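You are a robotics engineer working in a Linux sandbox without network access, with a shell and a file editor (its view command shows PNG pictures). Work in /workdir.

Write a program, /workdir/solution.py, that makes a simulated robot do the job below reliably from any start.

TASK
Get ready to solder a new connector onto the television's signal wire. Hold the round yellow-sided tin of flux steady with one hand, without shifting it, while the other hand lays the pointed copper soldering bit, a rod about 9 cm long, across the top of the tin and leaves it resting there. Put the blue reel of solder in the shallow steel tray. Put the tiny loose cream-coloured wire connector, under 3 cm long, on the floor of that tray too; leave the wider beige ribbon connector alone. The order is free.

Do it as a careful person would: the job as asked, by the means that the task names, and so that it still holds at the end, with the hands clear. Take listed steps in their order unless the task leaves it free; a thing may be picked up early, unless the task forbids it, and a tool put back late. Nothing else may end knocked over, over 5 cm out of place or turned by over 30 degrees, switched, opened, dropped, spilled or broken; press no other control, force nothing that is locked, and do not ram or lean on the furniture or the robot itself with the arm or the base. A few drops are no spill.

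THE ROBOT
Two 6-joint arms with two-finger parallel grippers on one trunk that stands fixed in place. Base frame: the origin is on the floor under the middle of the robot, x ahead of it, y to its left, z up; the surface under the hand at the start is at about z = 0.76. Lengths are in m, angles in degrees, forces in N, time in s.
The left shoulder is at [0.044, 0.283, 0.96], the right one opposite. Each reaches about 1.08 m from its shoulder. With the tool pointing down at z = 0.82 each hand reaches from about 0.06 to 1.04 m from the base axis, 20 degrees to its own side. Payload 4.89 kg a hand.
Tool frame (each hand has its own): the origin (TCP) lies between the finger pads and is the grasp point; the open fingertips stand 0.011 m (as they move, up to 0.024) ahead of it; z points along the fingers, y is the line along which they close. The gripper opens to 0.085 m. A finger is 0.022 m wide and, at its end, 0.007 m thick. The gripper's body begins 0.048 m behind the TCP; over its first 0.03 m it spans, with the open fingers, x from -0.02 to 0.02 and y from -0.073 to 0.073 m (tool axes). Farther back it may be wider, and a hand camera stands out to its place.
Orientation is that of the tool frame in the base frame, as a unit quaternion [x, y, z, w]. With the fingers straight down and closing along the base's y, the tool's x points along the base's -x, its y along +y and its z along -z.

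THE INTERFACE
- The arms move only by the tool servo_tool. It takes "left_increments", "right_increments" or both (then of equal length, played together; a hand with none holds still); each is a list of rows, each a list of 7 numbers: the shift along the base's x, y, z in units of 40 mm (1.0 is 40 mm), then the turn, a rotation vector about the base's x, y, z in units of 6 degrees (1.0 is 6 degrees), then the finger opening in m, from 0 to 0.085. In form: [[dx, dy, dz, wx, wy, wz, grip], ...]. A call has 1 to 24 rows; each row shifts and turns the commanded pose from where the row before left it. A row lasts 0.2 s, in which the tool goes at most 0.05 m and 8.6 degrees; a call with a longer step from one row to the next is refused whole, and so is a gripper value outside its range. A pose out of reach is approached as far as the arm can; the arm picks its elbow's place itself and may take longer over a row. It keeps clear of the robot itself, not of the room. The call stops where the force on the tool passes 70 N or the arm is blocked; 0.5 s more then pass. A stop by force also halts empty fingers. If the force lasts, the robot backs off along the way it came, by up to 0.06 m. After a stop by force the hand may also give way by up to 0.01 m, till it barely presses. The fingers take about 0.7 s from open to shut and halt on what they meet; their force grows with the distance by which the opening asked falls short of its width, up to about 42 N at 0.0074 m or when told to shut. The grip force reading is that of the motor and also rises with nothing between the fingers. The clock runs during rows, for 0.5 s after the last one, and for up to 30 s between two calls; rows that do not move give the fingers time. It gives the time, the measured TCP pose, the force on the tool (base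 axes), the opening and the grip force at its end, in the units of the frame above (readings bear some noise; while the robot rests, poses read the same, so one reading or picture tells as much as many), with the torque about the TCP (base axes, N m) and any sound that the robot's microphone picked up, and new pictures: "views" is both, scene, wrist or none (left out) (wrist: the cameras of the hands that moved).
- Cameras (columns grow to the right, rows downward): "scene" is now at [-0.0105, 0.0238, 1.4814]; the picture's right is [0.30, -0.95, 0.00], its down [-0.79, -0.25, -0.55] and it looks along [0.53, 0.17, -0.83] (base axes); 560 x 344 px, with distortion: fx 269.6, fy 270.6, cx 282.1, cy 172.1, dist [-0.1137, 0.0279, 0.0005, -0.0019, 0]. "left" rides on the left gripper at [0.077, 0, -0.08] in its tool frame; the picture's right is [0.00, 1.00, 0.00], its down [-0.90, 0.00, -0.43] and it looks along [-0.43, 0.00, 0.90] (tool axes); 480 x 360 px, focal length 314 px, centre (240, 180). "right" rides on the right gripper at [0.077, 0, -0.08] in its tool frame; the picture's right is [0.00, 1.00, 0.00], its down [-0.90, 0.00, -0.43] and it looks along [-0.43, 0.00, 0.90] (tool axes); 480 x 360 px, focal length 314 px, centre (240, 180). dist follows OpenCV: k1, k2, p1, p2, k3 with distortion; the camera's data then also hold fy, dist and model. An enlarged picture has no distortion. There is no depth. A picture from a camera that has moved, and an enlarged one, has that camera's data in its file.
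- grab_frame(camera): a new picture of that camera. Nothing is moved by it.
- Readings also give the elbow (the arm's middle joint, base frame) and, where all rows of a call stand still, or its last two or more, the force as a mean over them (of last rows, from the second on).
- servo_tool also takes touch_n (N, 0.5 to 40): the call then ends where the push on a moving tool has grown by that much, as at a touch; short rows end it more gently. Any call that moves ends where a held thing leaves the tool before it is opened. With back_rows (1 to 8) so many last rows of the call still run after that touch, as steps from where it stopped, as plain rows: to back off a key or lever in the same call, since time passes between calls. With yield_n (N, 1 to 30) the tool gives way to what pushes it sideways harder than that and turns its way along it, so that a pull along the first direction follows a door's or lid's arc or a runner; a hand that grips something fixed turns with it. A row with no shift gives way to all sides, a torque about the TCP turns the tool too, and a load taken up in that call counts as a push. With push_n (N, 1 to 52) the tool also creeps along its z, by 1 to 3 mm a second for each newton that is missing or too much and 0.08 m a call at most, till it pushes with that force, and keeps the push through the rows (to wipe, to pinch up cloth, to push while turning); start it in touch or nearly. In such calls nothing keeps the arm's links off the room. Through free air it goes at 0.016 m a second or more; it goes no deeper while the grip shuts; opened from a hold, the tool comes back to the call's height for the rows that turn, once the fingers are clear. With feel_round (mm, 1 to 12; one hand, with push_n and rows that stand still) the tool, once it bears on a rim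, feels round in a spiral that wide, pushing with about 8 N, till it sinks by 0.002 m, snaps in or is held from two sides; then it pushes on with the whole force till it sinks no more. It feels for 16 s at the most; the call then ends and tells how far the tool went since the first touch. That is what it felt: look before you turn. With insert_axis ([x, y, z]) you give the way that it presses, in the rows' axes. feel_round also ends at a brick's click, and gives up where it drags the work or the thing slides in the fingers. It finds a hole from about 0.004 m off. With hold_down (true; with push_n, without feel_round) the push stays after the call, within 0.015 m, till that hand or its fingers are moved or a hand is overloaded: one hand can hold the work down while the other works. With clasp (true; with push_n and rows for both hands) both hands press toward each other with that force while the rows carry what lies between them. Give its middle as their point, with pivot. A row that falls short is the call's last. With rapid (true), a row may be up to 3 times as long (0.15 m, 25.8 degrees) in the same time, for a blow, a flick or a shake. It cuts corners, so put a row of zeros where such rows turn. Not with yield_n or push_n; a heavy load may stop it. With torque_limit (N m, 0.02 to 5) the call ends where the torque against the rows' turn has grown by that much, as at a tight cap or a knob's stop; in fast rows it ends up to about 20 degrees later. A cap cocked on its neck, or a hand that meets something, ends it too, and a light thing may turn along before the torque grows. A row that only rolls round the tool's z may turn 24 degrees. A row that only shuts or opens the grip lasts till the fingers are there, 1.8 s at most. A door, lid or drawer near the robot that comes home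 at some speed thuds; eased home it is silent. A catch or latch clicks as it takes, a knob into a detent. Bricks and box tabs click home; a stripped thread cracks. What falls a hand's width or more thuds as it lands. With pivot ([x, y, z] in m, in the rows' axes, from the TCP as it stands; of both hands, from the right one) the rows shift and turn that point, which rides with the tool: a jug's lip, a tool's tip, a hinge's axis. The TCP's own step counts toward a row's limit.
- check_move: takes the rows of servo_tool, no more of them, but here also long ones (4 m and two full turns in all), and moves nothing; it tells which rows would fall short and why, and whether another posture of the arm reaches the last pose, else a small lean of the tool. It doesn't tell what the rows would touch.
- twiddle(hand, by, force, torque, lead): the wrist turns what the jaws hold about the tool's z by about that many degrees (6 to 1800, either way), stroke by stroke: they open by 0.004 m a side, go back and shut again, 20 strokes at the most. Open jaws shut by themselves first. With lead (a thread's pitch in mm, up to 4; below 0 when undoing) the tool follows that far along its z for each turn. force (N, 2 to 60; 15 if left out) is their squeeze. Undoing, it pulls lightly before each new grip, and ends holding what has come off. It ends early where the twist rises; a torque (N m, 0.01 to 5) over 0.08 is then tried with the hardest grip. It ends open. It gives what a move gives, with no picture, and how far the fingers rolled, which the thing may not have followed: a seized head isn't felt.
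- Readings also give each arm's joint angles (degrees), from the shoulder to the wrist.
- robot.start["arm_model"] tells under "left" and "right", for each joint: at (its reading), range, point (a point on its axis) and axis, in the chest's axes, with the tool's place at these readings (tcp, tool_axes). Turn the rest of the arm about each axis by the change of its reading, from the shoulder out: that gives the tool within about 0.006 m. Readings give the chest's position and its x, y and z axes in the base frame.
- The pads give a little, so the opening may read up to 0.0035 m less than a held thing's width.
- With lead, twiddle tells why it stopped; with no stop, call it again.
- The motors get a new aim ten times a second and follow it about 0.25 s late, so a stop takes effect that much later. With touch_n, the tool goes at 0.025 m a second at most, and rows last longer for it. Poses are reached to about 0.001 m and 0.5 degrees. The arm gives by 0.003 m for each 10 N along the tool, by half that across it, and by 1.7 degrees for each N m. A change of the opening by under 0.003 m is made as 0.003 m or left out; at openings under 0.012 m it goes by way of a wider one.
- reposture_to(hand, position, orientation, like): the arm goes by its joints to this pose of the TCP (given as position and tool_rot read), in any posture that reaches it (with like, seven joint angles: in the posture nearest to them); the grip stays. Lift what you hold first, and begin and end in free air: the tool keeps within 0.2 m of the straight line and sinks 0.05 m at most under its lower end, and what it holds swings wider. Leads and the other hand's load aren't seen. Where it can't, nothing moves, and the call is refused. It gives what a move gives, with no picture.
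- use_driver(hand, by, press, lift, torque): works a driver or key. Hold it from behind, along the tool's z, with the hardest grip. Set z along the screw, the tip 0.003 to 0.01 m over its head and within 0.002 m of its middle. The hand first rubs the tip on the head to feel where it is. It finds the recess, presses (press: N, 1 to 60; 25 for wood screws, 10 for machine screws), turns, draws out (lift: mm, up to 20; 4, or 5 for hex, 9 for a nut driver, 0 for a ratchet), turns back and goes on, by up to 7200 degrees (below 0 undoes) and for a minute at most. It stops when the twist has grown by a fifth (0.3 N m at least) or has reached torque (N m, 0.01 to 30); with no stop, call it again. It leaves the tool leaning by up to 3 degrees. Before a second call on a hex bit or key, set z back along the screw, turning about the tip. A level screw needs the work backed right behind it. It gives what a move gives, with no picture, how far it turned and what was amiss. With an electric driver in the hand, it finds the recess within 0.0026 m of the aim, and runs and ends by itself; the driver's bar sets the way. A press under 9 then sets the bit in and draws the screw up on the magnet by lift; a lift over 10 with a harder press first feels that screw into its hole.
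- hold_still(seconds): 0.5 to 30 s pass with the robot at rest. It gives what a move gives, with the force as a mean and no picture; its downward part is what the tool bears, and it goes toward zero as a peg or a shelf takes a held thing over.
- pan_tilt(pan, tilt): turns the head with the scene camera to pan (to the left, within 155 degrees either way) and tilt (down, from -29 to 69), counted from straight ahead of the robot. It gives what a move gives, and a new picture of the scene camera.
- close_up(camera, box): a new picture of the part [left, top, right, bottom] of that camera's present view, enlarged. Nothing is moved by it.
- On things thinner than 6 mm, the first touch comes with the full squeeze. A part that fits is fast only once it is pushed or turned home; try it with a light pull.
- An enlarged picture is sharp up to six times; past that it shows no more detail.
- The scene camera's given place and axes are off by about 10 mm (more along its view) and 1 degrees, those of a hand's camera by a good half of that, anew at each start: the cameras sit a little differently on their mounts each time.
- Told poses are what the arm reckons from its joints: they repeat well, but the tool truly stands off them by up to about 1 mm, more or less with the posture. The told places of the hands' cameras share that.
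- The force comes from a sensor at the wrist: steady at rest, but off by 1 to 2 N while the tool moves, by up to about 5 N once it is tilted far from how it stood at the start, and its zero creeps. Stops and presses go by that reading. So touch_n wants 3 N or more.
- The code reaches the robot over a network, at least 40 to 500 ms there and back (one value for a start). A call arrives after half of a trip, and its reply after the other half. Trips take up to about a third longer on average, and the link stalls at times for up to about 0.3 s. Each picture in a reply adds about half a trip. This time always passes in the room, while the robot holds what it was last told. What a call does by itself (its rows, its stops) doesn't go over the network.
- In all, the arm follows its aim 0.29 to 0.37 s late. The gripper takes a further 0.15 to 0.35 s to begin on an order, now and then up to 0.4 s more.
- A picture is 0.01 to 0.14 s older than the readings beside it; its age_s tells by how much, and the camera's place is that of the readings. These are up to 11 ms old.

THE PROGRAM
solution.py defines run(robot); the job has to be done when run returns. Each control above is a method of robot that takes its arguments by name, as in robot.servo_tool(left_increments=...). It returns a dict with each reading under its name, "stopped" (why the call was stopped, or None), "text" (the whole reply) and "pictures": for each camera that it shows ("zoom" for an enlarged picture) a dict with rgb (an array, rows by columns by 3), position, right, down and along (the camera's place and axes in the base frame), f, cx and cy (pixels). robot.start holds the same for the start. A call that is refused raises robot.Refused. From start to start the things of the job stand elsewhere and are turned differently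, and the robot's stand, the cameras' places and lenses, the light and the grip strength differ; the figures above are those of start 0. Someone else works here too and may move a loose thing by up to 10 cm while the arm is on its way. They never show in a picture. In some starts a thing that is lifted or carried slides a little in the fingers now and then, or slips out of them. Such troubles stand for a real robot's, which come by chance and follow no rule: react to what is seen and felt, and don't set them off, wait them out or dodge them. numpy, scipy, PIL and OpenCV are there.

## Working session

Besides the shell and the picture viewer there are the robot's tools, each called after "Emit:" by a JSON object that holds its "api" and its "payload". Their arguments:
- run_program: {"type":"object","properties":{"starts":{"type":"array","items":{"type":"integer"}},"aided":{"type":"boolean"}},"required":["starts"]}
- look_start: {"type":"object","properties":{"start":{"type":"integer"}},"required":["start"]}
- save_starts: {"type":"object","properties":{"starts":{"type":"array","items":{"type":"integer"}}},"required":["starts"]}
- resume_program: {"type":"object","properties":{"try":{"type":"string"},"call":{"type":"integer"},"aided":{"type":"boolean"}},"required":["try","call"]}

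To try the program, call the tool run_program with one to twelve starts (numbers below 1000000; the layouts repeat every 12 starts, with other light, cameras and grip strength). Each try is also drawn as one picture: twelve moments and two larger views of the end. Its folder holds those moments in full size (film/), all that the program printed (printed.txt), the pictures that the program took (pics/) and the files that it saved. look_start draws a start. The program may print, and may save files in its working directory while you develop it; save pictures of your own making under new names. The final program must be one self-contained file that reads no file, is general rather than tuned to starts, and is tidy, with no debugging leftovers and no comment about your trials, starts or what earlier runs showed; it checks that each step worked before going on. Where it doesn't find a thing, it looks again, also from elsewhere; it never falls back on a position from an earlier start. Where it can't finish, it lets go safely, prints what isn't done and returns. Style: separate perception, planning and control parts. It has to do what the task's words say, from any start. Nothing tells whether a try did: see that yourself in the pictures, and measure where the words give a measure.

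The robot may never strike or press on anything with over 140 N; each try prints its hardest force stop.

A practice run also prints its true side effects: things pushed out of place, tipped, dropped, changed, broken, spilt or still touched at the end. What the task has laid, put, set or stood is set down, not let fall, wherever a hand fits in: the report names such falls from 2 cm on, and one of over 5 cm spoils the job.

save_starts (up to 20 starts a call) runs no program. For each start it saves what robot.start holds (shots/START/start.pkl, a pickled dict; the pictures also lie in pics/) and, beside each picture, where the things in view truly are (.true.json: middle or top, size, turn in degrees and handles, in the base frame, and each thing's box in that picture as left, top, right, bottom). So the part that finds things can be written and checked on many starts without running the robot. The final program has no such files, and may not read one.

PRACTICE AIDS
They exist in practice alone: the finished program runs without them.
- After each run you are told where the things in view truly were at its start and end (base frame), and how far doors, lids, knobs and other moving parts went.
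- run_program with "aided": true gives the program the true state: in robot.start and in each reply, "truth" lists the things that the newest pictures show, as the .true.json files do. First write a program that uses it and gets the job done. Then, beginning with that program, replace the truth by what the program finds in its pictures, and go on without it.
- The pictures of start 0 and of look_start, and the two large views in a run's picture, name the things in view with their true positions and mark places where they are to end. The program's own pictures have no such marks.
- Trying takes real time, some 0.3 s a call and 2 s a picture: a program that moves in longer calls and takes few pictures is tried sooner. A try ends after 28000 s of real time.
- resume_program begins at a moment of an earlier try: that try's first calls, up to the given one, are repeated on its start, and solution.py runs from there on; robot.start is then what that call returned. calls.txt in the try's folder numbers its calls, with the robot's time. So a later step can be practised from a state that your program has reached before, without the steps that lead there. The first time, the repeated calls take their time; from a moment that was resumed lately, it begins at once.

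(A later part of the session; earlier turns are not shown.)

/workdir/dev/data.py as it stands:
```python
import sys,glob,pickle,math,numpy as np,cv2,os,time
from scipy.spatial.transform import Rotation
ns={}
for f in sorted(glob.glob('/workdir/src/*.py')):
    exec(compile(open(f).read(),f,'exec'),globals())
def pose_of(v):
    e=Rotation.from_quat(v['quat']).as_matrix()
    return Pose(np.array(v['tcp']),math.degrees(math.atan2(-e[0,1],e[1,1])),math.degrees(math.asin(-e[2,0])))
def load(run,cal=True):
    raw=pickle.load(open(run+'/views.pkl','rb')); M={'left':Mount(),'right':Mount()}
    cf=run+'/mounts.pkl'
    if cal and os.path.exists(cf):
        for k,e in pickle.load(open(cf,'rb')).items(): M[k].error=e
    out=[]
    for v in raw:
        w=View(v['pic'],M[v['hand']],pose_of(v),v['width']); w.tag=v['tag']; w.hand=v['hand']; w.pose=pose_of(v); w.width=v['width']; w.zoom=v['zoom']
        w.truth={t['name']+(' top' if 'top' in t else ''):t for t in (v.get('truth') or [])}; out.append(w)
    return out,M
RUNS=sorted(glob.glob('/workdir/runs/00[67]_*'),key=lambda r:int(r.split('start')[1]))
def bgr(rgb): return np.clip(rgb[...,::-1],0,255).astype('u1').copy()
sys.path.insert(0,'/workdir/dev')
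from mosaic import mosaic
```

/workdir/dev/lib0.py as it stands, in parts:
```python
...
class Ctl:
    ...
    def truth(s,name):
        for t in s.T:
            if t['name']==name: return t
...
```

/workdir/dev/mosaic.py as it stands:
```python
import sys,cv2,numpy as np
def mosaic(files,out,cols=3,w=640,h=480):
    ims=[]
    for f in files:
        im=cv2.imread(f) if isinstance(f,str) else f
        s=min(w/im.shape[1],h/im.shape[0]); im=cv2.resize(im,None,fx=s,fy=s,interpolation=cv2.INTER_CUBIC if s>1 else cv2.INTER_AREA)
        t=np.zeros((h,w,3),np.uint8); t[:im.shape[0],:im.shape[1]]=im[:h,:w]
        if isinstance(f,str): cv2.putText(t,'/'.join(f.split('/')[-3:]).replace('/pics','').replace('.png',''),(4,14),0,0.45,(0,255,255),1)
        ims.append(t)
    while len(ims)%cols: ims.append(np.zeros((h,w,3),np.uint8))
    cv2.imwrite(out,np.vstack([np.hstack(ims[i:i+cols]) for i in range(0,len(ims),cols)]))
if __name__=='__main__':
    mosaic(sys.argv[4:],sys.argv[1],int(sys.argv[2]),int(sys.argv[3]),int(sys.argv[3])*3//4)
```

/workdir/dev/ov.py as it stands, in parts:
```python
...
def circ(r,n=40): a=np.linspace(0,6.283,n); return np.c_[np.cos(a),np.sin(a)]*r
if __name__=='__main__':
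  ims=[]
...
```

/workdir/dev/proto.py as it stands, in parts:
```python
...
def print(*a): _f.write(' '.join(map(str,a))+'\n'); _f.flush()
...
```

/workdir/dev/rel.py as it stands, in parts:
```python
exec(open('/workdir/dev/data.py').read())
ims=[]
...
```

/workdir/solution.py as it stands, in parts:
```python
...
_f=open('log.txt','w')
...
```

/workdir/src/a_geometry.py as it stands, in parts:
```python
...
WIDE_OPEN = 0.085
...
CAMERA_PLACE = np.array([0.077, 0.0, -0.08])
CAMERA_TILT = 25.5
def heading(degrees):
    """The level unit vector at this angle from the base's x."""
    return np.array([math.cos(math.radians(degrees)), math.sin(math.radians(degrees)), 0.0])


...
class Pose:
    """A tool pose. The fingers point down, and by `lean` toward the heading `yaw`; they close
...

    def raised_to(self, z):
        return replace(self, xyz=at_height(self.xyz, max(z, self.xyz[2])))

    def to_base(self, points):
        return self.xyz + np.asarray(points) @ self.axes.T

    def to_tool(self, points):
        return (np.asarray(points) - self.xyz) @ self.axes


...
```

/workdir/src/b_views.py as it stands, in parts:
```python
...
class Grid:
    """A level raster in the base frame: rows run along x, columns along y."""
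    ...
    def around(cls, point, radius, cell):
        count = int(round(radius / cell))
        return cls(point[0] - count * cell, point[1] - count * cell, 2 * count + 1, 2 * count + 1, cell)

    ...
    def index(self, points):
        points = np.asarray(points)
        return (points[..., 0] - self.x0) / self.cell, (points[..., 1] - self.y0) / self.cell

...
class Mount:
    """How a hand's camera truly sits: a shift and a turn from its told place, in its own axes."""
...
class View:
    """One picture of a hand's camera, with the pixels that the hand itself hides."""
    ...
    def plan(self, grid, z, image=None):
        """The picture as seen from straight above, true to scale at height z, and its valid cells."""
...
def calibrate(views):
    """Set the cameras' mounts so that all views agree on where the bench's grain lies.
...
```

View /workdir/view/m.png

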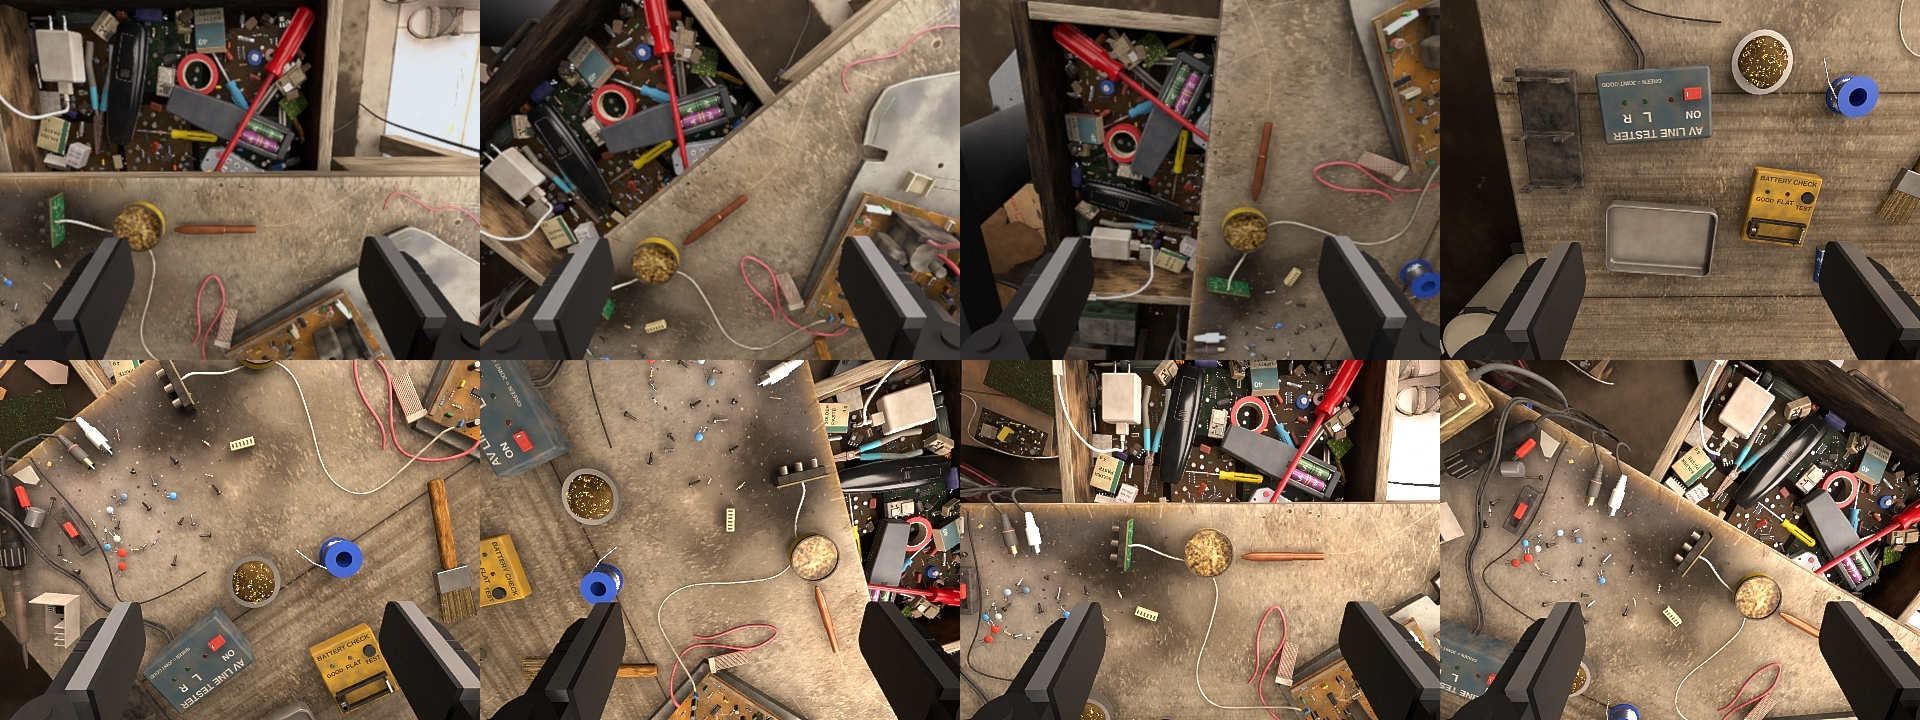

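View /workdir/start0/pics/000_scene.png

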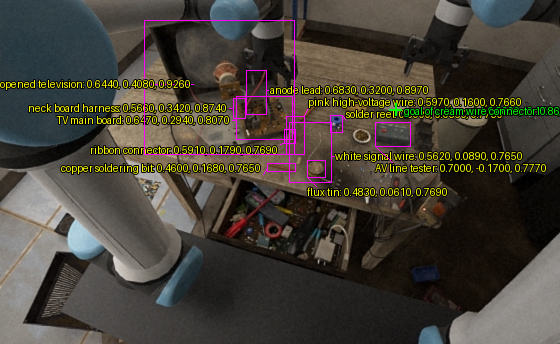

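```bash
cd /workdir && python3 - <<'E'
exec(open('dev/data.py').read())
ims=[]
for run in RUNS[::2]:
    V,M=load(run); by={v.tag:v for v in V}
    for tag,name,z,rad in (('conn_pre','cream wire connector',.767,.02),('survey1','cream wire connector',.767,.02),('tin_pre','flux tin',.777,.045),('survey3','flux tin',.777,.045),('bit_pre','copper soldering bit',.765,.055),('reel_pre','solder reel',.786,.06),('survey0','parts tray top',.78,.08),('conn_done','parts tray top',.78,.08)):
        v=by[tag]; t=v.truth.get(name)
        if t is None: ims.append(np.zeros((9,9,3),'u1')); continue
        c=np.array(t.get('centre',t.get('top')))
        if 'reel' in name: c=c-heading(t['yaw'])*.0145
        g=Grid.around(c,rad,rad/115); im,ok=v.plan(g,z); im=bgr(im); im[~ok]//=2
        ims.append(im)
mosaic(ims,'view/m.png',8,231,231)
E
```

```text
(no output)
```

View /workdir/view/m.png

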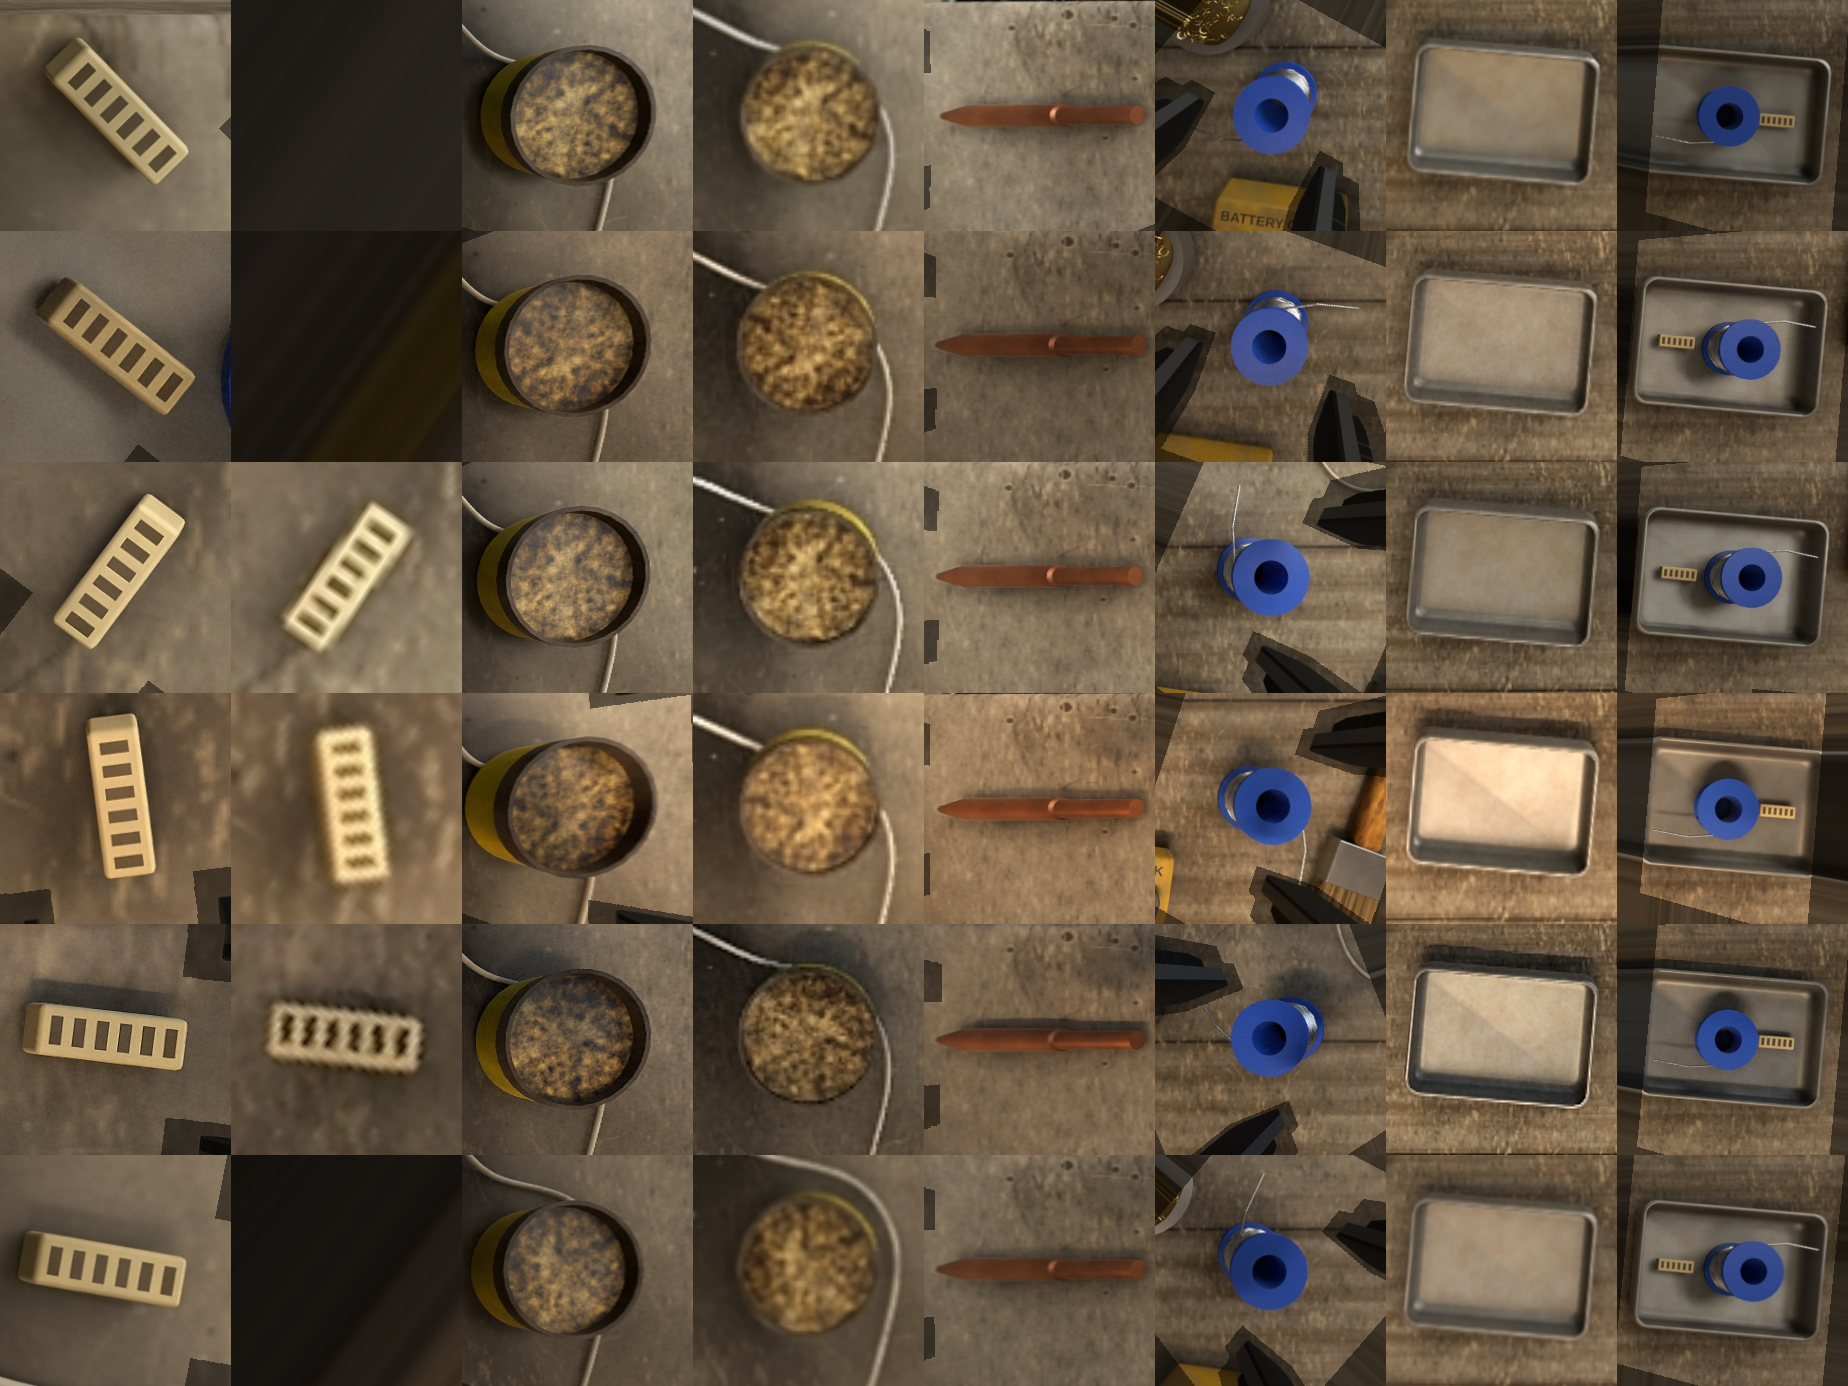

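```bash
cd /workdir && cat > dev/cover.py <<'E'
exec(open('/workdir/dev/data.py').read())
def fake(p,op=0.085):
    A=p.axes; t=math.radians(25.5)
    pic=dict(rgb=np.zeros((360,480,3)),position=p.to_base(CAMERA_PLACE),right=A@[0,1,0],down=A@[-math.cos(t),0,-math.sin(t)],along=A@[-math.sin(t),0,math.cos(t)],f=314,cx=240,cy=180)
    return View(pic,Mount(),p,op)
def margin(p,side):
    W=p.to_base([0,0,-0.242]); d=math.hypot(W[0]-0.06,W[1]-(0.42 if side=='left' else -0.42))
    return 0.817-math.hypot(math.sqrt(d*d-0.127**2)-0.1,W[2]-0.96)
R=[(0.66,-0.18,1.02,0,0),(0.77,-0.22,1.02,25,-5),(0.79,-0.07,1.02,-25,-5),(0.71,0.05,1.02,10,-5),(0.65,-0.04,1.02,-40,-15),(0.62,0.0,1.02,75,-5),(0.55,0.09,1.02,10,-10),(0.45,0.06,1.02,0,-5),(0.48,-0.06,1.02,35,-10)]
L=[(0.42,0.20,1.0,0,0),(0.43,0.24,1.0,-45,0),(0.47,0.15,1.01,-85,-5)]
if __name__=='__main__':
    g=Grid(0.3,-0.42,400,430,0.002); tot=0
    for side,P in (('right',R),('left',L)):
        for q in P:
            p=Pose(np.array(q[:3]),*q[3:]); tot=tot+fake(p).plan(g,BENCH+0.02)[1]*1; print(side,q,round(margin(p,side),3))
    im=cv2.applyColorMap(np.clip(tot*32,0,255).astype('u1'),cv2.COLORMAP_TURBO)
    for x in np.arange(0.4,1.1,0.1):
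        for y in np.arange(-0.4,0.41,0.1):
            r,c=g.index([x,y,0]); cv2.putText(im,str(tot[int(r),int(c)]),(int(c)-4,int(r)+4),0,0.4,(255,255,255),1)
    cv2.imwrite('view/m.png',im)
E
python3 dev/cover.py; python3 - <<'E'
import pickle,glob
for s in range(12):
    d=pickle.load(open(f'/workdir/shots/{s}/start.pkl','rb')); print(s,d['left_position'],d['right_position'],d['left_tool_rot'],d['right_tool_rot'])
E
```

```text
right (0.66, -0.18, 1.02, 0, 0) 0.204
right (0.77, -0.22, 1.02, 25, -5) 0.103
right (0.79, -0.07, 1.02, -25, -5) 0.043
right (0.71, 0.05, 1.02, 10, -5) 0.045
right (0.65, -0.04, 1.02, -40, -15) 0.139
right (0.62, 0.0, 1.02, 75, -5) 0.141
right (0.55, 0.09, 1.02, 10, -10) 0.119
right (0.45, 0.06, 1.02, 0, -5) 0.217
right (0.48, -0.06, 1.02, 35, -10) 0.251
left (0.42, 0.2, 1.0, 0, 0) 0.404
left (0.43, 0.24, 1.0, -45, 0) 0.412
left (0.47, 0.15, 1.01, -85, -5) 0.332
0 [0.5611, 0.2269, 1.0057] [0.6443, -0.1683, 1.0643] [0.0, 1.0, 0.0, 0.0] [0.0, 1.0, 0.0, 0.0]
1 [0.5995, 0.2798, 0.9691] [0.5363, -0.1624, 1.0141] [0.0, 1.0, -0.001, 0.001] [0.0, 1.0, 0.0, 0.001]
2 [0.5304, 0.1816, 1.0511] [0.614, -0.3082, 1.0094] [0.001, 1.0, 0.0, 0.0] [0.001, 1.0, 0.0, -0.001]
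3 [0.6025, 0.3255, 1.0044] [0.6153, -0.165, 1.0056] [0.0, 1.0, 0.0, 0.0] [0.0, 1.0, 0.0, 0.0]
4 [0.6359, 0.2461, 1.0576] [0.5852, -0.1839, 0.9952] [0.0, 1.0, 0.0, 0.0] [0.0, 1.0, 0.001, 0.0]
5 [0.5243, 0.2867, 0.9833] [0.629, -0.178, 1.0415] [0.0, 1.0, 0.0, 0.0] [0.0, 1.0, -0.001, -0.001]
6 [0.5083, 0.2359, 0.9742] [0.6714, -0.3365, 1.0657] [0.0, 1.0, 0.0, -0.001] [0.0, 1.0, 0.0, 0.0]
7 [0.5281, 0.2837, 0.976] [0.6294, -0.2147, 0.9888] [0.0, 1.0, 0.0, -0.001] [0.0, 1.0, 0.0, 0.001]
8 [0.6211, 0.2932, 1.0538] [0.598, -0.2024, 1.0385] [0.0, 1.0, 0.0, 0.0] [0.0, 1.0, 0.0, 0.0]
9 [0.4948, 0.2639, 0.9631] [0.6493, -0.3039, 0.979] [0.0, 1.0, 0.0, 0.0] [0.0, 1.0, 0.0, 0.0]
10 [0.4571, 0.3246, 1.0101] [0.6245, -0.1964, 1.0431] [0.0, 1.0, 0.0, 0.0] [0.0, 1.0, 0.0, 0.0]
11 [0.6064, 0.2977, 1.0652] [0.5112, -0.2301, 1.065] [0.0, 1.0, 0.0, 0.0] [0.0, 1.0, 0.0, 0.0]
```

View /workdir/view/m.png

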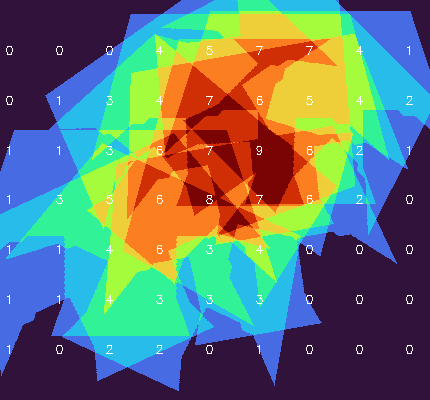

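```bash
cd /workdir && cat > src/f_control.py <<'E'


# ======================================================================================
# Control: one hand and its camera
# ======================================================================================

class Setback(Exception):
    """A step did not work; it may be tried again."""


class Slipped(Setback):
    """The held thing has left the fingers."""


class Hand:
    FAST, CARRYING, CREEPING = 0.04, 0.018, 0.004
    TURN_PER_ROW, ROWS_PER_CALL = 8.0, 24

    def __init__(self, robot, side):
        self.robot, self.side = robot, side
        self.reading = robot.start
        self.opening = WIDE_OPEN
        self.mount = Mount()

    @property
    def rotation(self):
        return Rotation.from_quat(self.reading[self.side + "_tool_rot"])

    @property
    def pose(self):
        axes = self.rotation.as_matrix()
        return Pose(np.array(self.reading[self.side + "_position"]),
                    math.degrees(math.atan2(-axes[0, 1], axes[1, 1])), math.degrees(math.asin(-axes[2, 0])))

    @property
    def width(self):
        return self.reading[self.side + "_grip_width"]

    def _play(self, rows, **options):
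        """Run the rows. Returns whether a touch that was asked for has ended them."""
        self.reading = self.robot.servo_tool(**{self.side + "_increments": rows}, **options)
        stopped = self.reading["stopped"]
        if not stopped:
            return False
        if "left the tool" in stopped:
            raise Slipped(f"the {self.side} hand lost what it held")
        if "touch_n" in options and "as much as was asked" in stopped:
            return True
        raise Setback(f"the {self.side} hand was stopped: {stopped}")

    def _rows(self, goals, step):
        start, rotation, rows = self.pose, self.rotation, []
        for goal in goals:
            turn = math.hypot(goal.yaw - start.yaw, goal.lean - start.lean)
            count = math.ceil(max(np.linalg.norm(goal.xyz - start.xyz) / step, turn / self.TURN_PER_ROW, 1))
            for share in np.arange(1, count + 1) / count:
                turned = start.toward(goal, share).rotation
                rows.append([*((goal.xyz - start.xyz) / count / 0.04),
                             *((turned * rotation.inv()).as_rotvec(degrees=True) / 6), self.opening])
                rotation = turned
            start = goal
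        return [[float(value) for value in row] for row in rows]

    def move(self, *goals, step=FAST, opening=None):
        """Go through these poses in straight lines, `step` a row, and check the arrival."""
        if opening is not None:
            self.opening = opening
        rows = self._rows(goals, step)
        for first in range(0, len(rows), self.ROWS_PER_CALL):
            self._play(rows[first:first + self.ROWS_PER_CALL])
        if np.linalg.norm(self.pose.xyz - goals[-1].xyz) > 0.006:
            raise Setback(f"the {self.side} hand fell short of its aim")

    def feel_to(self, goal, step=CREEPING):
        """Creep toward the pose until something is touched. Returns the distance that is left."""
        rows = self._rows([goal], step)
        for first in range(0, len(rows), self.ROWS_PER_CALL):
            if self._play(rows[first:first + self.ROWS_PER_CALL], touch_n=3.0):
                break
        return float(np.linalg.norm(self.pose.xyz - goal.xyz))

    def grip(self, opening):
        """Set the fingers, and return the width at which they stand then."""
        self.opening = float(np.clip(opening, 0.0, WIDE_OPEN))
        self._play([[0.0] * 6 + [self.opening]])
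        return self.width

    def look(self, at=None, radius=0.0):
        """A picture of this hand's camera: all of its view, or the part around a point, enlarged."""
        if at is None:
            picture = self.robot.grab_frame(camera=self.side)["pictures"][self.side]
        else:
            picture = self.robot.close_up(camera=self.side, box=self._box(at, radius))["pictures"]["zoom"]
        return View(picture, self.mount, self.pose, self.width)

    def _box(self, point, radius):
        lens = self.robot.start["pictures"][self.side]
        size = np.array(lens["rgb"].shape[1::-1])
        tilt = math.radians(CAMERA_TILT)
        x, y, z = self.pose.to_tool(point) - CAMERA_PLACE
        depth = max(z * math.cos(tilt) - x * math.sin(tilt), 0.03)
        middle = size / 2 + lens["f"] / depth * np.array([y, -x * math.cos(tilt) - z * math.sin(tilt)])
        half = size * np.clip(lens["f"] * radius / depth / size[1], 1 / 12, 1 / 2)
        middle = np.clip(middle, half, size - half)
        return [int(round(edge)) for edge in (*(middle - half), *(middle + half))]
E
python3 - <<'E'
import re
p='/workdir/src/a_geometry.py'; s=open(p).read()
s=s.replace('''    def raised_to(self, z):''','''    def toward(self, other, share):
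        return Pose(self.xyz + share * (other.xyz - self.xyz), self.yaw + share * (other.yaw - self.yaw),
                    self.lean + share * (other.lean - self.lean))

    def raised_to(self, z):''')
open(p,'w').write(s)
E
cat > dev/spy.py <<'E'


# ---- development only: logging ----
import pickle as _pk, builtins as _b, traceback as _tb, time as _time
_LOG=[]; _T={}; _f=open('log.txt','w'); _R=[None]
def print(*a):
    _f.write('[%6.1f] '%_R[0].now+' '.join(map(str,a))+'\n'); _f.flush()
class _Spy:
    def __init__(s,r): s._r=r; s.start=r.start; s.Refused=r.Refused; s.truth=r.start.get('truth'); s.now=0.0; s.n=0
    def __getattr__(s,k):
        f=getattr(s._r,k)
        def g(**kw):
            r=f(**kw); s.n+=1
            if r.get('pictures'): s.truth=r.get('truth')
            s.now=r.get('time',s.now)
            if r.get('stopped') and 'as much as was asked' not in r['stopped']: print('STOP call',s.n,r['stopped'][:200])
            return r
        return g
_look0=Hand.look
def _look(s,at=None,radius=0.0,**kw):
    import inspect
    v=_look0(s,at,radius,**kw)
    tag='/'.join(f.function for f in inspect.stack(0)[1:4][::-1])
    _LOG.append(dict(tag=tag,hand=s.side,pic=dict(rgb=v.rgb.astype('u1'),position=v.told_place,right=v.told_axes[:,0],down=v.told_axes[:,1],along=v.told_axes[:,2],f=v.f,cx=v.centre[0]+.5,cy=v.centre[1]+.5),
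        truth=s.robot.truth,tcp=s.pose.xyz,quat=s.rotation.as_quat(),width=s.width,zoom=at is not None,call=s.robot.n,time=s.robot.now)); v.number=len(_LOG)-1
    _M[s.side]=s.mount
    return v
_M={}
Hand.look=_look
_run0=run
def run(robot):
    _R[0]=_Spy(robot); t=_time.time()
    try: _run0(_R[0])
    except Exception: print(_tb.format_exc()); raise
    finally:
        print('END real %.0f s, calls %d, pictures %d'%(_time.time()-t,_R[0].n,len(_LOG)))
        _pk.dump(_LOG,open('views.pkl','wb')); _pk.dump({k:m.error for k,m in _M.items()},open('mounts.pkl','wb'))
E
cat > /tmp/job.py <<'E'
RIGHT_SURVEY=[(0.68,-0.17,1.02,0,10),(0.78,-0.22,1.02,25,5),(0.81,-0.07,1.02,-25,5),(0.72,0.04,1.02,15,5),(0.65,-0.04,1.02,-40,-15),(0.62,0.0,1.02,75,-5),(0.55,0.09,1.02,10,-10),(0.45,0.06,1.02,0,-5),(0.48,-0.06,1.02,35,-10)]
LEFT_SURVEY=[(0.42,0.20,1.0,0,0),(0.43,0.24,1.0,-45,0),(0.47,0.15,1.01,-85,-5)]
def run(robot):
    L,R=Hand(robot,'left'),Hand(robot,'right'); V=[]
    R.move(Pose(np.array([0.6,-0.22,1.02])))
    L.move(L.pose.raised_to(1.04),Pose(np.array([0.38,0.28,1.04])))
    for q in LEFT_SURVEY:
        L.move(Pose(np.array(q[:3]),*q[3:])); V.append(L.look())
    L.move(Pose(np.array([0.33,0.40,1.06]),-45,0))
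    for q in RIGHT_SURVEY:
        R.move(Pose(np.array(q[:3]),*q[3:])); V.append(R.look())
    print(calibrate(V))
E
cat src/a_geometry.py src/b_views.py src/f_control.py /tmp/job.py dev/spy.py > solution.py
```

```text
(no output)
```

Emit:
{"api": "run_program", "payload": {"starts": [13,14,15,16,17,18], "aided": true}}

```text
start 13: the program ran to its end; ended at 41 s after 27 calls; force stops 0; side effects: none; picture: runs/012_start13/film.png
truly, at the start (base frame, m): flux tin middle [0.487, 0.11, 0.769], turned -144.0 degrees; copper soldering bit middle [0.46, 0.218, 0.765], turned -90.0 degrees; solder reel middle [0.704, 0.063, 0.773], turned -100.0 degrees; parts tray top [0.86, -0.12, 0.763], turned -95.0 degrees; cream wire connector middle [0.416, 0.116, 0.763], turned 44.0 degrees; red slider middle [0.496, -0.145, 0.774], slid to -0.0 (shut 0.0, open 0.012); screw middle [0.556, -0.095, 0.762], turned 100.0 degrees; disc capacitor middle [0.545, -0.123, 0.762], turned -150.0 degrees; anode lead middle [0.683, 0.37, 0.897]; disc capacitor middle [0.528, -0.115, 0.762], turned 180.0 degrees; screw middle [0.52, -0.103, 0.762], turned 131.0 degrees; disc capacitor middle [0.562, -0.134, 0.762], turned -70.0 degrees; disc capacitor middle [0.529, -0.129, 0.762], turned 157.0 degrees; black jumper wire middle [0.542, -0.128, 0.761]; disc capacitor middle [0.506, -0.102, 0.762], turned -20.0 degrees; screw middle [0.589, -0.076, 0.762], turned 130.0 degrees
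truly, at the end (base frame, m): flux tin middle [0.487, 0.11, 0.769], turned -144.0 degrees; copper soldering bit middle [0.46, 0.218, 0.765], turned -90.0 degrees; solder reel middle [0.704, 0.063, 0.773], turned -100.0 degrees; cream wire connector middle [0.416, 0.116, 0.763], turned 44.0 degrees; white phono plug middle [0.433, -0.063, 0.766], turned -14.0 degrees; screw middle [0.49, -0.085, 0.762], turned 145.0 degrees; screw middle [0.503, -0.041, 0.762], turned 165.0 degrees; disc capacitor middle [0.501, -0.083, 0.762], turned -81.0 degrees; grey phono plug middle [0.435, -0.09, 0.766], turned -37.0 degrees; red slider middle [0.496, -0.145, 0.774], slid to -0.0 (shut 0.0, open 0.012); screw middle [0.522, -0.065, 0.762], turned -170.0 degrees; disc capacitor middle [0.506, -0.102, 0.762], turned -20.0 degrees; disc capacitor middle [0.527, -0.037, 0.762], turned -140.0 degrees; screw middle [0.52, -0.103, 0.762], turned 131.0 degrees; disc capacitor middle [0.528, -0.115, 0.762], turned 180.0 degrees; slide switch middle [0.498, -0.146, 0.765], turned -4.0 degrees
truly, parts that move: red slider slides from 0 (shut) to 12 (open) mm: -0 at the start, -0 to -0 on the way, -0 at the end; far socket switch turns from -10 (shut) to 10 (open) degrees: -10 at the start, -10 to -10 on the way, -10 at the end; middle socket switch turns from -10 (shut) to 10 (open) degrees: -10 at the start, -10 to -10 on the way, -10 at the end; tester switch turns from -10 (shut) to 10 (open) degrees: -10 at the start, -10 to -10 on the way, -10 at the end; sprung battery contact slides from 0 (shut) to 4 (open) mm: -0 at the start, -0 to -0 on the way, -0 at the end; black test button slides from 0 (shut) to 1 (open) mm: -0 at the start, -0 to -0 on the way, -0 at the end

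start 14: the program ran to its end; ended at 30 s after 27 calls; force stops 0; side effects: none; picture: runs/012_start14/film.png
truly, at the start (base frame, m): flux tin middle [0.481, 0.026, 0.77], turned -14.0 degrees; copper soldering bit middle [0.46, 0.118, 0.765], turned -90.0 degrees; solder reel middle [0.673, -0.029, 0.773], turned 104.0 degrees; parts tray top [0.86, -0.22, 0.763], turned -95.0 degrees; cream wire connector middle [0.596, -0.006, 0.763], turned 90.0 degrees; anode lead middle [0.683, 0.27, 0.897]; neck board harness middle [0.566, 0.292, 0.874]; yoke harness middle [0.652, 0.317, 0.867]; TV main board middle [0.647, 0.244, 0.807], turned -57.0 degrees; opened television middle [0.644, 0.358, 0.926], turned -57.0 degrees; iron rest middle [0.73, -0.335, 0.782], turned -2.0 degrees; ribbon connector middle [0.591, 0.129, 0.769], turned -13.0 degrees; AV line tester middle [0.7, -0.22, 0.777], turned -86.0 degrees; tester switch middle [0.687, -0.185, 0.795], turned to -10.0 degrees (shut -10.0, open 10.0); pink high-voltage wire middle [0.597, 0.11, 0.766]; heat sink middle [0.566, -0.326, 0.775], turned -40.0 degrees
truly, at the end (base frame, m): flux tin middle [0.481, 0.026, 0.77], turned -14.0 degrees; copper soldering bit middle [0.46, 0.118, 0.765], turned -90.0 degrees; solder reel middle [0.673, -0.029, 0.773], turned 104.0 degrees; cream wire connector middle [0.596, -0.006, 0.763], turned 90.0 degrees; AV jack board middle [0.443, -0.062, 0.772], turned -7.0 degrees; screw middle [0.552, -0.09, 0.762], turned -175.0 degrees; screw middle [0.503, -0.141, 0.762], turned 165.0 degrees; disc capacitor middle [0.527, -0.137, 0.762], turned -140.0 degrees; white phono plug middle [0.433, -0.163, 0.766], turned -14.0 degrees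; screw middle [0.564, -0.132, 0.762], turned 160.0 degrees; screw middle [0.521, -0.165, 0.762], turned -170.0 degrees; white signal wire middle [0.562, 0.039, 0.765]; disc capacitor middle [0.501, -0.183, 0.762], turned -81.0 degrees; screw middle [0.49, -0.185, 0.762], turned 145.0 degrees; screw middle [0.587, -0.131, 0.762], turned -120.0 degrees; grey phono plug middle [0.435, -0.19, 0.766], turned -37.0 degrees
truly, parts that move: tester switch turns from -10 (shut) to 10 (open) degrees: -10 at the start, -10 to -10 on the way, -10 at the end; far socket switch turns from -10 (shut) to 10 (open) degrees: -10 at the start, -10 to -10 on the way, -10 at the end; middle socket switch turns from -10 (shut) to 10 (open) degrees: -10 at the start, -10 to -10 on the way, -10 at the end; sprung battery contact slides from 0 (shut) to 4 (open) mm: -0 at the start, -0 to -0 on the way, -0 at the end; black test button slides from 0 (shut) to 1 (open) mm: -0 at the start, -0 to -0 on the way, -0 at the end

start 15: the program ran to its end; ended at 32 s after 27 calls; force stops 0; side effects: none; picture: runs/012_start15/film.png
truly, at the start (base frame, m): flux tin middle [0.483, 0.061, 0.769], turned 31.0 degrees; copper soldering bit middle [0.46, 0.168, 0.765], turned -90.0 degrees; solder reel middle [0.703, 0.029, 0.773], turned 90.0 degrees; parts tray top [0.86, -0.17, 0.763], turned -95.0 degrees; anode lead middle [0.683, 0.32, 0.897]; yoke harness middle [0.652, 0.367, 0.867]; neck board harness middle [0.566, 0.342, 0.874]; opened television middle [0.644, 0.408, 0.926], turned -57.0 degrees; TV main board middle [0.647, 0.294, 0.807], turned -57.0 degrees; tester switch middle [0.687, -0.135, 0.795], turned to -10.0 degrees (shut -10.0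, open 10.0); ribbon connector middle [0.591, 0.179, 0.769], turned -13.0 degrees; red speaker wire middle [0.544, 0.487, 0.781]; inner mains lead middle [0.659, 0.515, 0.775]; pink high-voltage wire middle [0.597, 0.16, 0.766]; AV line tester middle [0.7, -0.17, 0.777], turned -86.0 degrees; screw middle [0.589, -0.126, 0.762], turned 130.0 degrees
truly, at the end (base frame, m): flux tin middle [0.483, 0.061, 0.769], turned 31.0 degrees; copper soldering bit middle [0.46, 0.168, 0.765], turned -90.0 degrees; solder reel middle [0.703, 0.029, 0.773], turned 90.0 degrees; parts tray top [0.86, -0.17, 0.763], turned -95.0 degrees; cream wire connector middle [0.413, 0.094, 0.763], turned -117.0 degrees; AV jack board middle [0.443, -0.012, 0.772], turned -7.0 degrees; screw middle [0.503, -0.091, 0.762], turned 165.0 degrees; disc capacitor middle [0.527, -0.087, 0.762], turned -140.0 degrees; white phono plug middle [0.433, -0.113, 0.766], turned -14.0 degrees; screw middle [0.521, -0.115, 0.762], turned -170.0 degrees; screw middle [0.552, -0.04, 0.762], turned -175.0 degrees; screw middle [0.49, -0.135, 0.762], turned 145.0 degrees; disc capacitor middle [0.501, -0.133, 0.762], turned -81.0 degrees; grey phono plug middle [0.435, -0.14, 0.766], turned -37.0 degrees; disc capacitor middle [0.506, -0.152, 0.762], turned -20.0 degrees; screw middle [0.52, -0.153, 0.762], turned 131.0 degrees
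truly, parts that move: tester switch turns from -10 (shut) to 10 (open) degrees: -10 at the start, -10 to -10 on the way, -10 at the end; far socket switch turns from -10 (shut) to 10 (open) degrees: -10 at the start, -10 to -10 on the way, -10 at the end; sprung battery contact slides from 0 (shut) to 4 (open) mm: -0 at the start, -0 to -0 on the way, -0 at the end; black test button slides from 0 (shut) to 1 (open) mm: -0 at the start, -0 to -0 on the way, -0 at the end

start 16: the program ran to its end; ended at 35 s after 27 calls; force stops 0; side effects: none; picture: runs/012_start16/film.png
truly, at the start (base frame, m): flux tin middle [0.504, 0.084, 0.769], turned 97.0 degrees; copper soldering bit middle [0.51, 0.168, 0.765], turned -90.0 degrees; solder reel middle [0.729, 0.024, 0.773], turned -154.0 degrees; parts tray top [0.91, -0.17, 0.763], turned -95.0 degrees; cream wire connector middle [0.579, 0.011, 0.763], turned -110.0 degrees; anode lead middle [0.733, 0.32, 0.897]; yoke harness middle [0.702, 0.367, 0.867]; opened television middle [0.694, 0.408, 0.926], turned -57.0 degrees; neck board harness middle [0.616, 0.342, 0.874]; black plug adapter middle [0.499, -0.336, 0.812], turned -30.0 degrees; far socket switch middle [0.555, -0.327, 0.798], turned to -10.0 degrees (shut -10.0, open 10.0); middle socket switch middle [0.517, -0.305, 0.798], turned to -10.0 degrees (shut -10.0, open 10.0); orange iron plug middle [0.466, -0.31, 0.808], turned -30.0 degrees; TV main board middle [0.697, 0.294, 0.807], turned -57.0 degrees; near socket switch middle [0.481, -0.284, 0.798], turned to -10.0 degrees (shut -10.0, open 10.0); soldering iron middle [0.55, -0.279, 0.773], turned -33.0 degrees
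truly, at the end (base frame, m): flux tin middle [0.504, 0.084, 0.769], turned 97.0 degrees; copper soldering bit middle [0.51, 0.168, 0.765], turned -90.0 degrees; solder reel middle [0.729, 0.024, 0.773], turned -154.0 degrees; cream wire connector middle [0.579, 0.011, 0.763], turned -110.0 degrees; AV jack board middle [0.493, -0.013, 0.772], turned -7.0 degrees; white phono plug middle [0.483, -0.113, 0.766], turned -14.0 degrees; grey phono plug middle [0.485, -0.14, 0.766], turned -37.0 degrees; screw middle [0.55, -0.06, 0.762], turned -165.0 degrees; screw middle [0.553, -0.091, 0.762], turned 165.0 degrees; screw middle [0.54, -0.135, 0.762], turned 145.0 degrees; disc capacitor middle [0.577, -0.087, 0.762], turned -140.0 degrees; disc capacitor middle [0.551, -0.133, 0.762], turned -81.0 degrees; screw middle [0.571, -0.115, 0.762], turned -170.0 degrees; disc capacitor middle [0.556, -0.152, 0.762], turned -20.0 degrees; screw middle [0.602, -0.04, 0.762], turned -175.0 degrees; red slider middle [0.546, -0.195, 0.774], slid to -0.0 (shut 0.0, open 0.012)
truly, parts that move: far socket switch turns from -10 (shut) to 10 (open) degrees: -10 at the start, -10 to -10 on the way, -10 at the end; middle socket switch turns from -10 (shut) to 10 (open) degrees: -10 at the start, -10 to -10 on the way, -10 at the end; near socket switch turns from -10 (shut) to 10 (open) degrees: -10 at the start, -10 to -10 on the way, -10 at the end; red slider slides from 0 (shut) to 12 (open) mm: -0 at the start, -0 to -0 on the way, -0 at the end; tester switch turns from -10 (shut) to 10 (open) degrees: -10 at the start, -10 to -10 on the way, -10 at the end; sprung battery contact slides from 0 (shut) to 4 (open) mm: -0 at the start, -0 to -0 on the way, -0 at the end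; black test button slides from 0 (shut) to 1 (open) mm: -0 at the start, -0 to -0 on the way, -0 at the end

start 17: the program ran to its end; ended at 31 s after 27 calls; force stops 0; side effects: none; picture: runs/012_start17/film.png
truly, at the start (base frame, m): flux tin middle [0.534, 0.058, 0.769], turned -128.0 degrees; copper soldering bit middle [0.51, 0.168, 0.765], turned -90.0 degrees; solder reel middle [0.74, 0.034, 0.773], turned 176.0 degrees; parts tray top [0.91, -0.17, 0.763], turned -95.0 degrees; cream wire connector middle [0.649, 0.018, 0.763], turned -37.0 degrees; neck board harness middle [0.616, 0.342, 0.874]; anode lead middle [0.733, 0.32, 0.897]; yoke harness middle [0.702, 0.367, 0.867]; red slider middle [0.546, -0.195, 0.774], slid to -0.0 (shut 0.0, open 0.012); slide switch middle [0.548, -0.196, 0.765], turned -4.0 degrees; screw middle [0.54, -0.135, 0.762], turned 145.0 degrees; disc capacitor middle [0.556, -0.152, 0.762], turned -20.0 degrees; disc capacitor middle [0.551, -0.133, 0.762], turned -81.0 degrees; screw middle [0.57, -0.153, 0.762], turned 131.0 degrees; disc capacitor middle [0.578, -0.166, 0.762], turned 180.0 degrees; grey phono plug middle [0.485, -0.14, 0.766], turned -37.0 degrees
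truly, at the end (base frame, m): flux tin middle [0.534, 0.058, 0.769], turned -128.0 degrees; copper soldering bit middle [0.51, 0.168, 0.765], turned -90.0 degrees; solder reel middle [0.74, 0.034, 0.773], turned 176.0 degrees; cream wire connector middle [0.649, 0.018, 0.763], turned -37.0 degrees; AV jack board middle [0.493, -0.012, 0.772], turned -7.0 degrees; white phono plug middle [0.483, -0.113, 0.766], turned -14.0 degrees; grey phono plug middle [0.485, -0.14, 0.766], turned -37.0 degrees; screw middle [0.553, -0.091, 0.762], turned 165.0 degrees; screw middle [0.54, -0.135, 0.762], turned 145.0 degrees; disc capacitor middle [0.577, -0.087, 0.762], turned -140.0 degrees; disc capacitor middle [0.551, -0.133, 0.762], turned -81.0 degrees; screw middle [0.571, -0.115, 0.762], turned -170.0 degrees; disc capacitor middle [0.556, -0.152, 0.762], turned -20.0 degrees; screw middle [0.602, -0.04, 0.762], turned -175.0 degrees; red slider middle [0.546, -0.195, 0.774], slid to -0.0 (shut 0.0, open 0.012); plastic shard middle [0.472, -0.203, 0.761], turned -90.0 degrees
truly, parts that move: red slider slides from 0 (shut) to 12 (open) mm: -0 at the start, -0 to -0 on the way, -0 at the end; far socket switch turns from -10 (shut) to 10 (open) degrees: -10 at the start, -10 to -10 on the way, -10 at the end; middle socket switch turns from -10 (shut) to 10 (open) degrees: -10 at the start, -10 to -10 on the way, -10 at the end; near socket switch turns from -10 (shut) to 10 (open) degrees: -10 at the start, -10 to -10 on the way, -10 at the end; tester switch turns from -10 (shut) to 10 (open) degrees: -10 at the start, -10 to -10 on the way, -10 at the end; sprung battery contact slides from 0 (shut) to 4 (open) mm: -0 at the start, -0 to -0 on the way, -0 at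 the end; black test button slides from 0 (shut) to 1 (open) mm: -0 at the start, -0 to -0 on the way, -0 at the end

start 18: the program ran to its end; ended at 31 s after 27 calls; force stops 0; side effects: none; picture: runs/012_start18/film.png
truly, at the start (base frame, m): flux tin middle [0.559, 0.038, 0.77], turned 67.0 degrees; copper soldering bit middle [0.46, 0.118, 0.765], turned -90.0 degrees; solder reel middle [0.72, -0.012, 0.773], turned -96.0 degrees; parts tray top [0.86, -0.22, 0.763], turned -95.0 degrees; anode lead middle [0.683, 0.27, 0.897]; yoke harness middle [0.652, 0.317, 0.867]; opened television middle [0.644, 0.358, 0.926], turned -57.0 degrees; neck board harness middle [0.566, 0.292, 0.874]; TV main board middle [0.647, 0.244, 0.807], turned -57.0 degrees; far socket switch middle [0.505, -0.377, 0.798], turned to -10.0 degrees (shut -10.0, open 10.0); black plug adapter middle [0.449, -0.386, 0.812], turned -30.0 degrees; middle socket switch middle [0.467, -0.355, 0.798], turned to -10.0 degrees (shut -10.0, open 10.0); heat sink middle [0.566, -0.326, 0.775], turned -40.0 degrees; orange iron plug middle [0.416, -0.36, 0.808], turned -30.0 degrees; soldering iron middle [0.5, -0.329, 0.773], turned -33.0 degrees; extension board middle [0.457, -0.372, 0.778], turned -30.0 degrees
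truly, at the end (base frame, m): flux tin middle [0.559, 0.038, 0.77], turned 67.0 degrees; copper soldering bit middle [0.46, 0.118, 0.765], turned -90.0 degrees; solder reel middle [0.72, -0.012, 0.773], turned -96.0 degrees; cream wire connector middle [0.571, -0.041, 0.763], turned 150.0 degrees; AV jack board middle [0.443, -0.062, 0.772], turned -7.0 degrees; screw middle [0.5, -0.11, 0.762], turned -165.0 degrees; screw middle [0.552, -0.09, 0.762], turned -175.0 degrees; screw middle [0.503, -0.141, 0.762], turned 165.0 degrees; disc capacitor middle [0.527, -0.137, 0.762], turned -140.0 degrees; white phono plug middle [0.433, -0.163, 0.766], turned -14.0 degrees; screw middle [0.564, -0.132, 0.762], turned 160.0 degrees; screw middle [0.521, -0.165, 0.762], turned -170.0 degrees; white signal wire middle [0.562, 0.039, 0.765]; disc capacitor middle [0.501, -0.183, 0.762], turned -81.0 degrees; screw middle [0.49, -0.185, 0.762], turned 145.0 degrees; screw middle [0.587, -0.131, 0.762], turned -120.0 degrees
truly, parts that move: far socket switch turns from -10 (shut) to 10 (open) degrees: -10 at the start, -10 to -10 on the way, -10 at the end; middle socket switch turns from -10 (shut) to 10 (open) degrees: -10 at the start, -10 to -10 on the way, -10 at the end; tester switch turns from -10 (shut) to 10 (open) degrees: -10 at the start, -10 to -10 on the way, -10 at the end; red slider slides from 0 (shut) to 12 (open) mm: -0 at the start, -0 to -0 on the way, -0 at the end; black test button slides from 0 (shut) to 1 (open) mm: -0 at the start, -0 to -0 on the way, -0 at the end; sprung battery contact slides from 0 (shut) to 4 (open) mm: -0 at the start, -0 to -0 on the way, -0 at the end
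```

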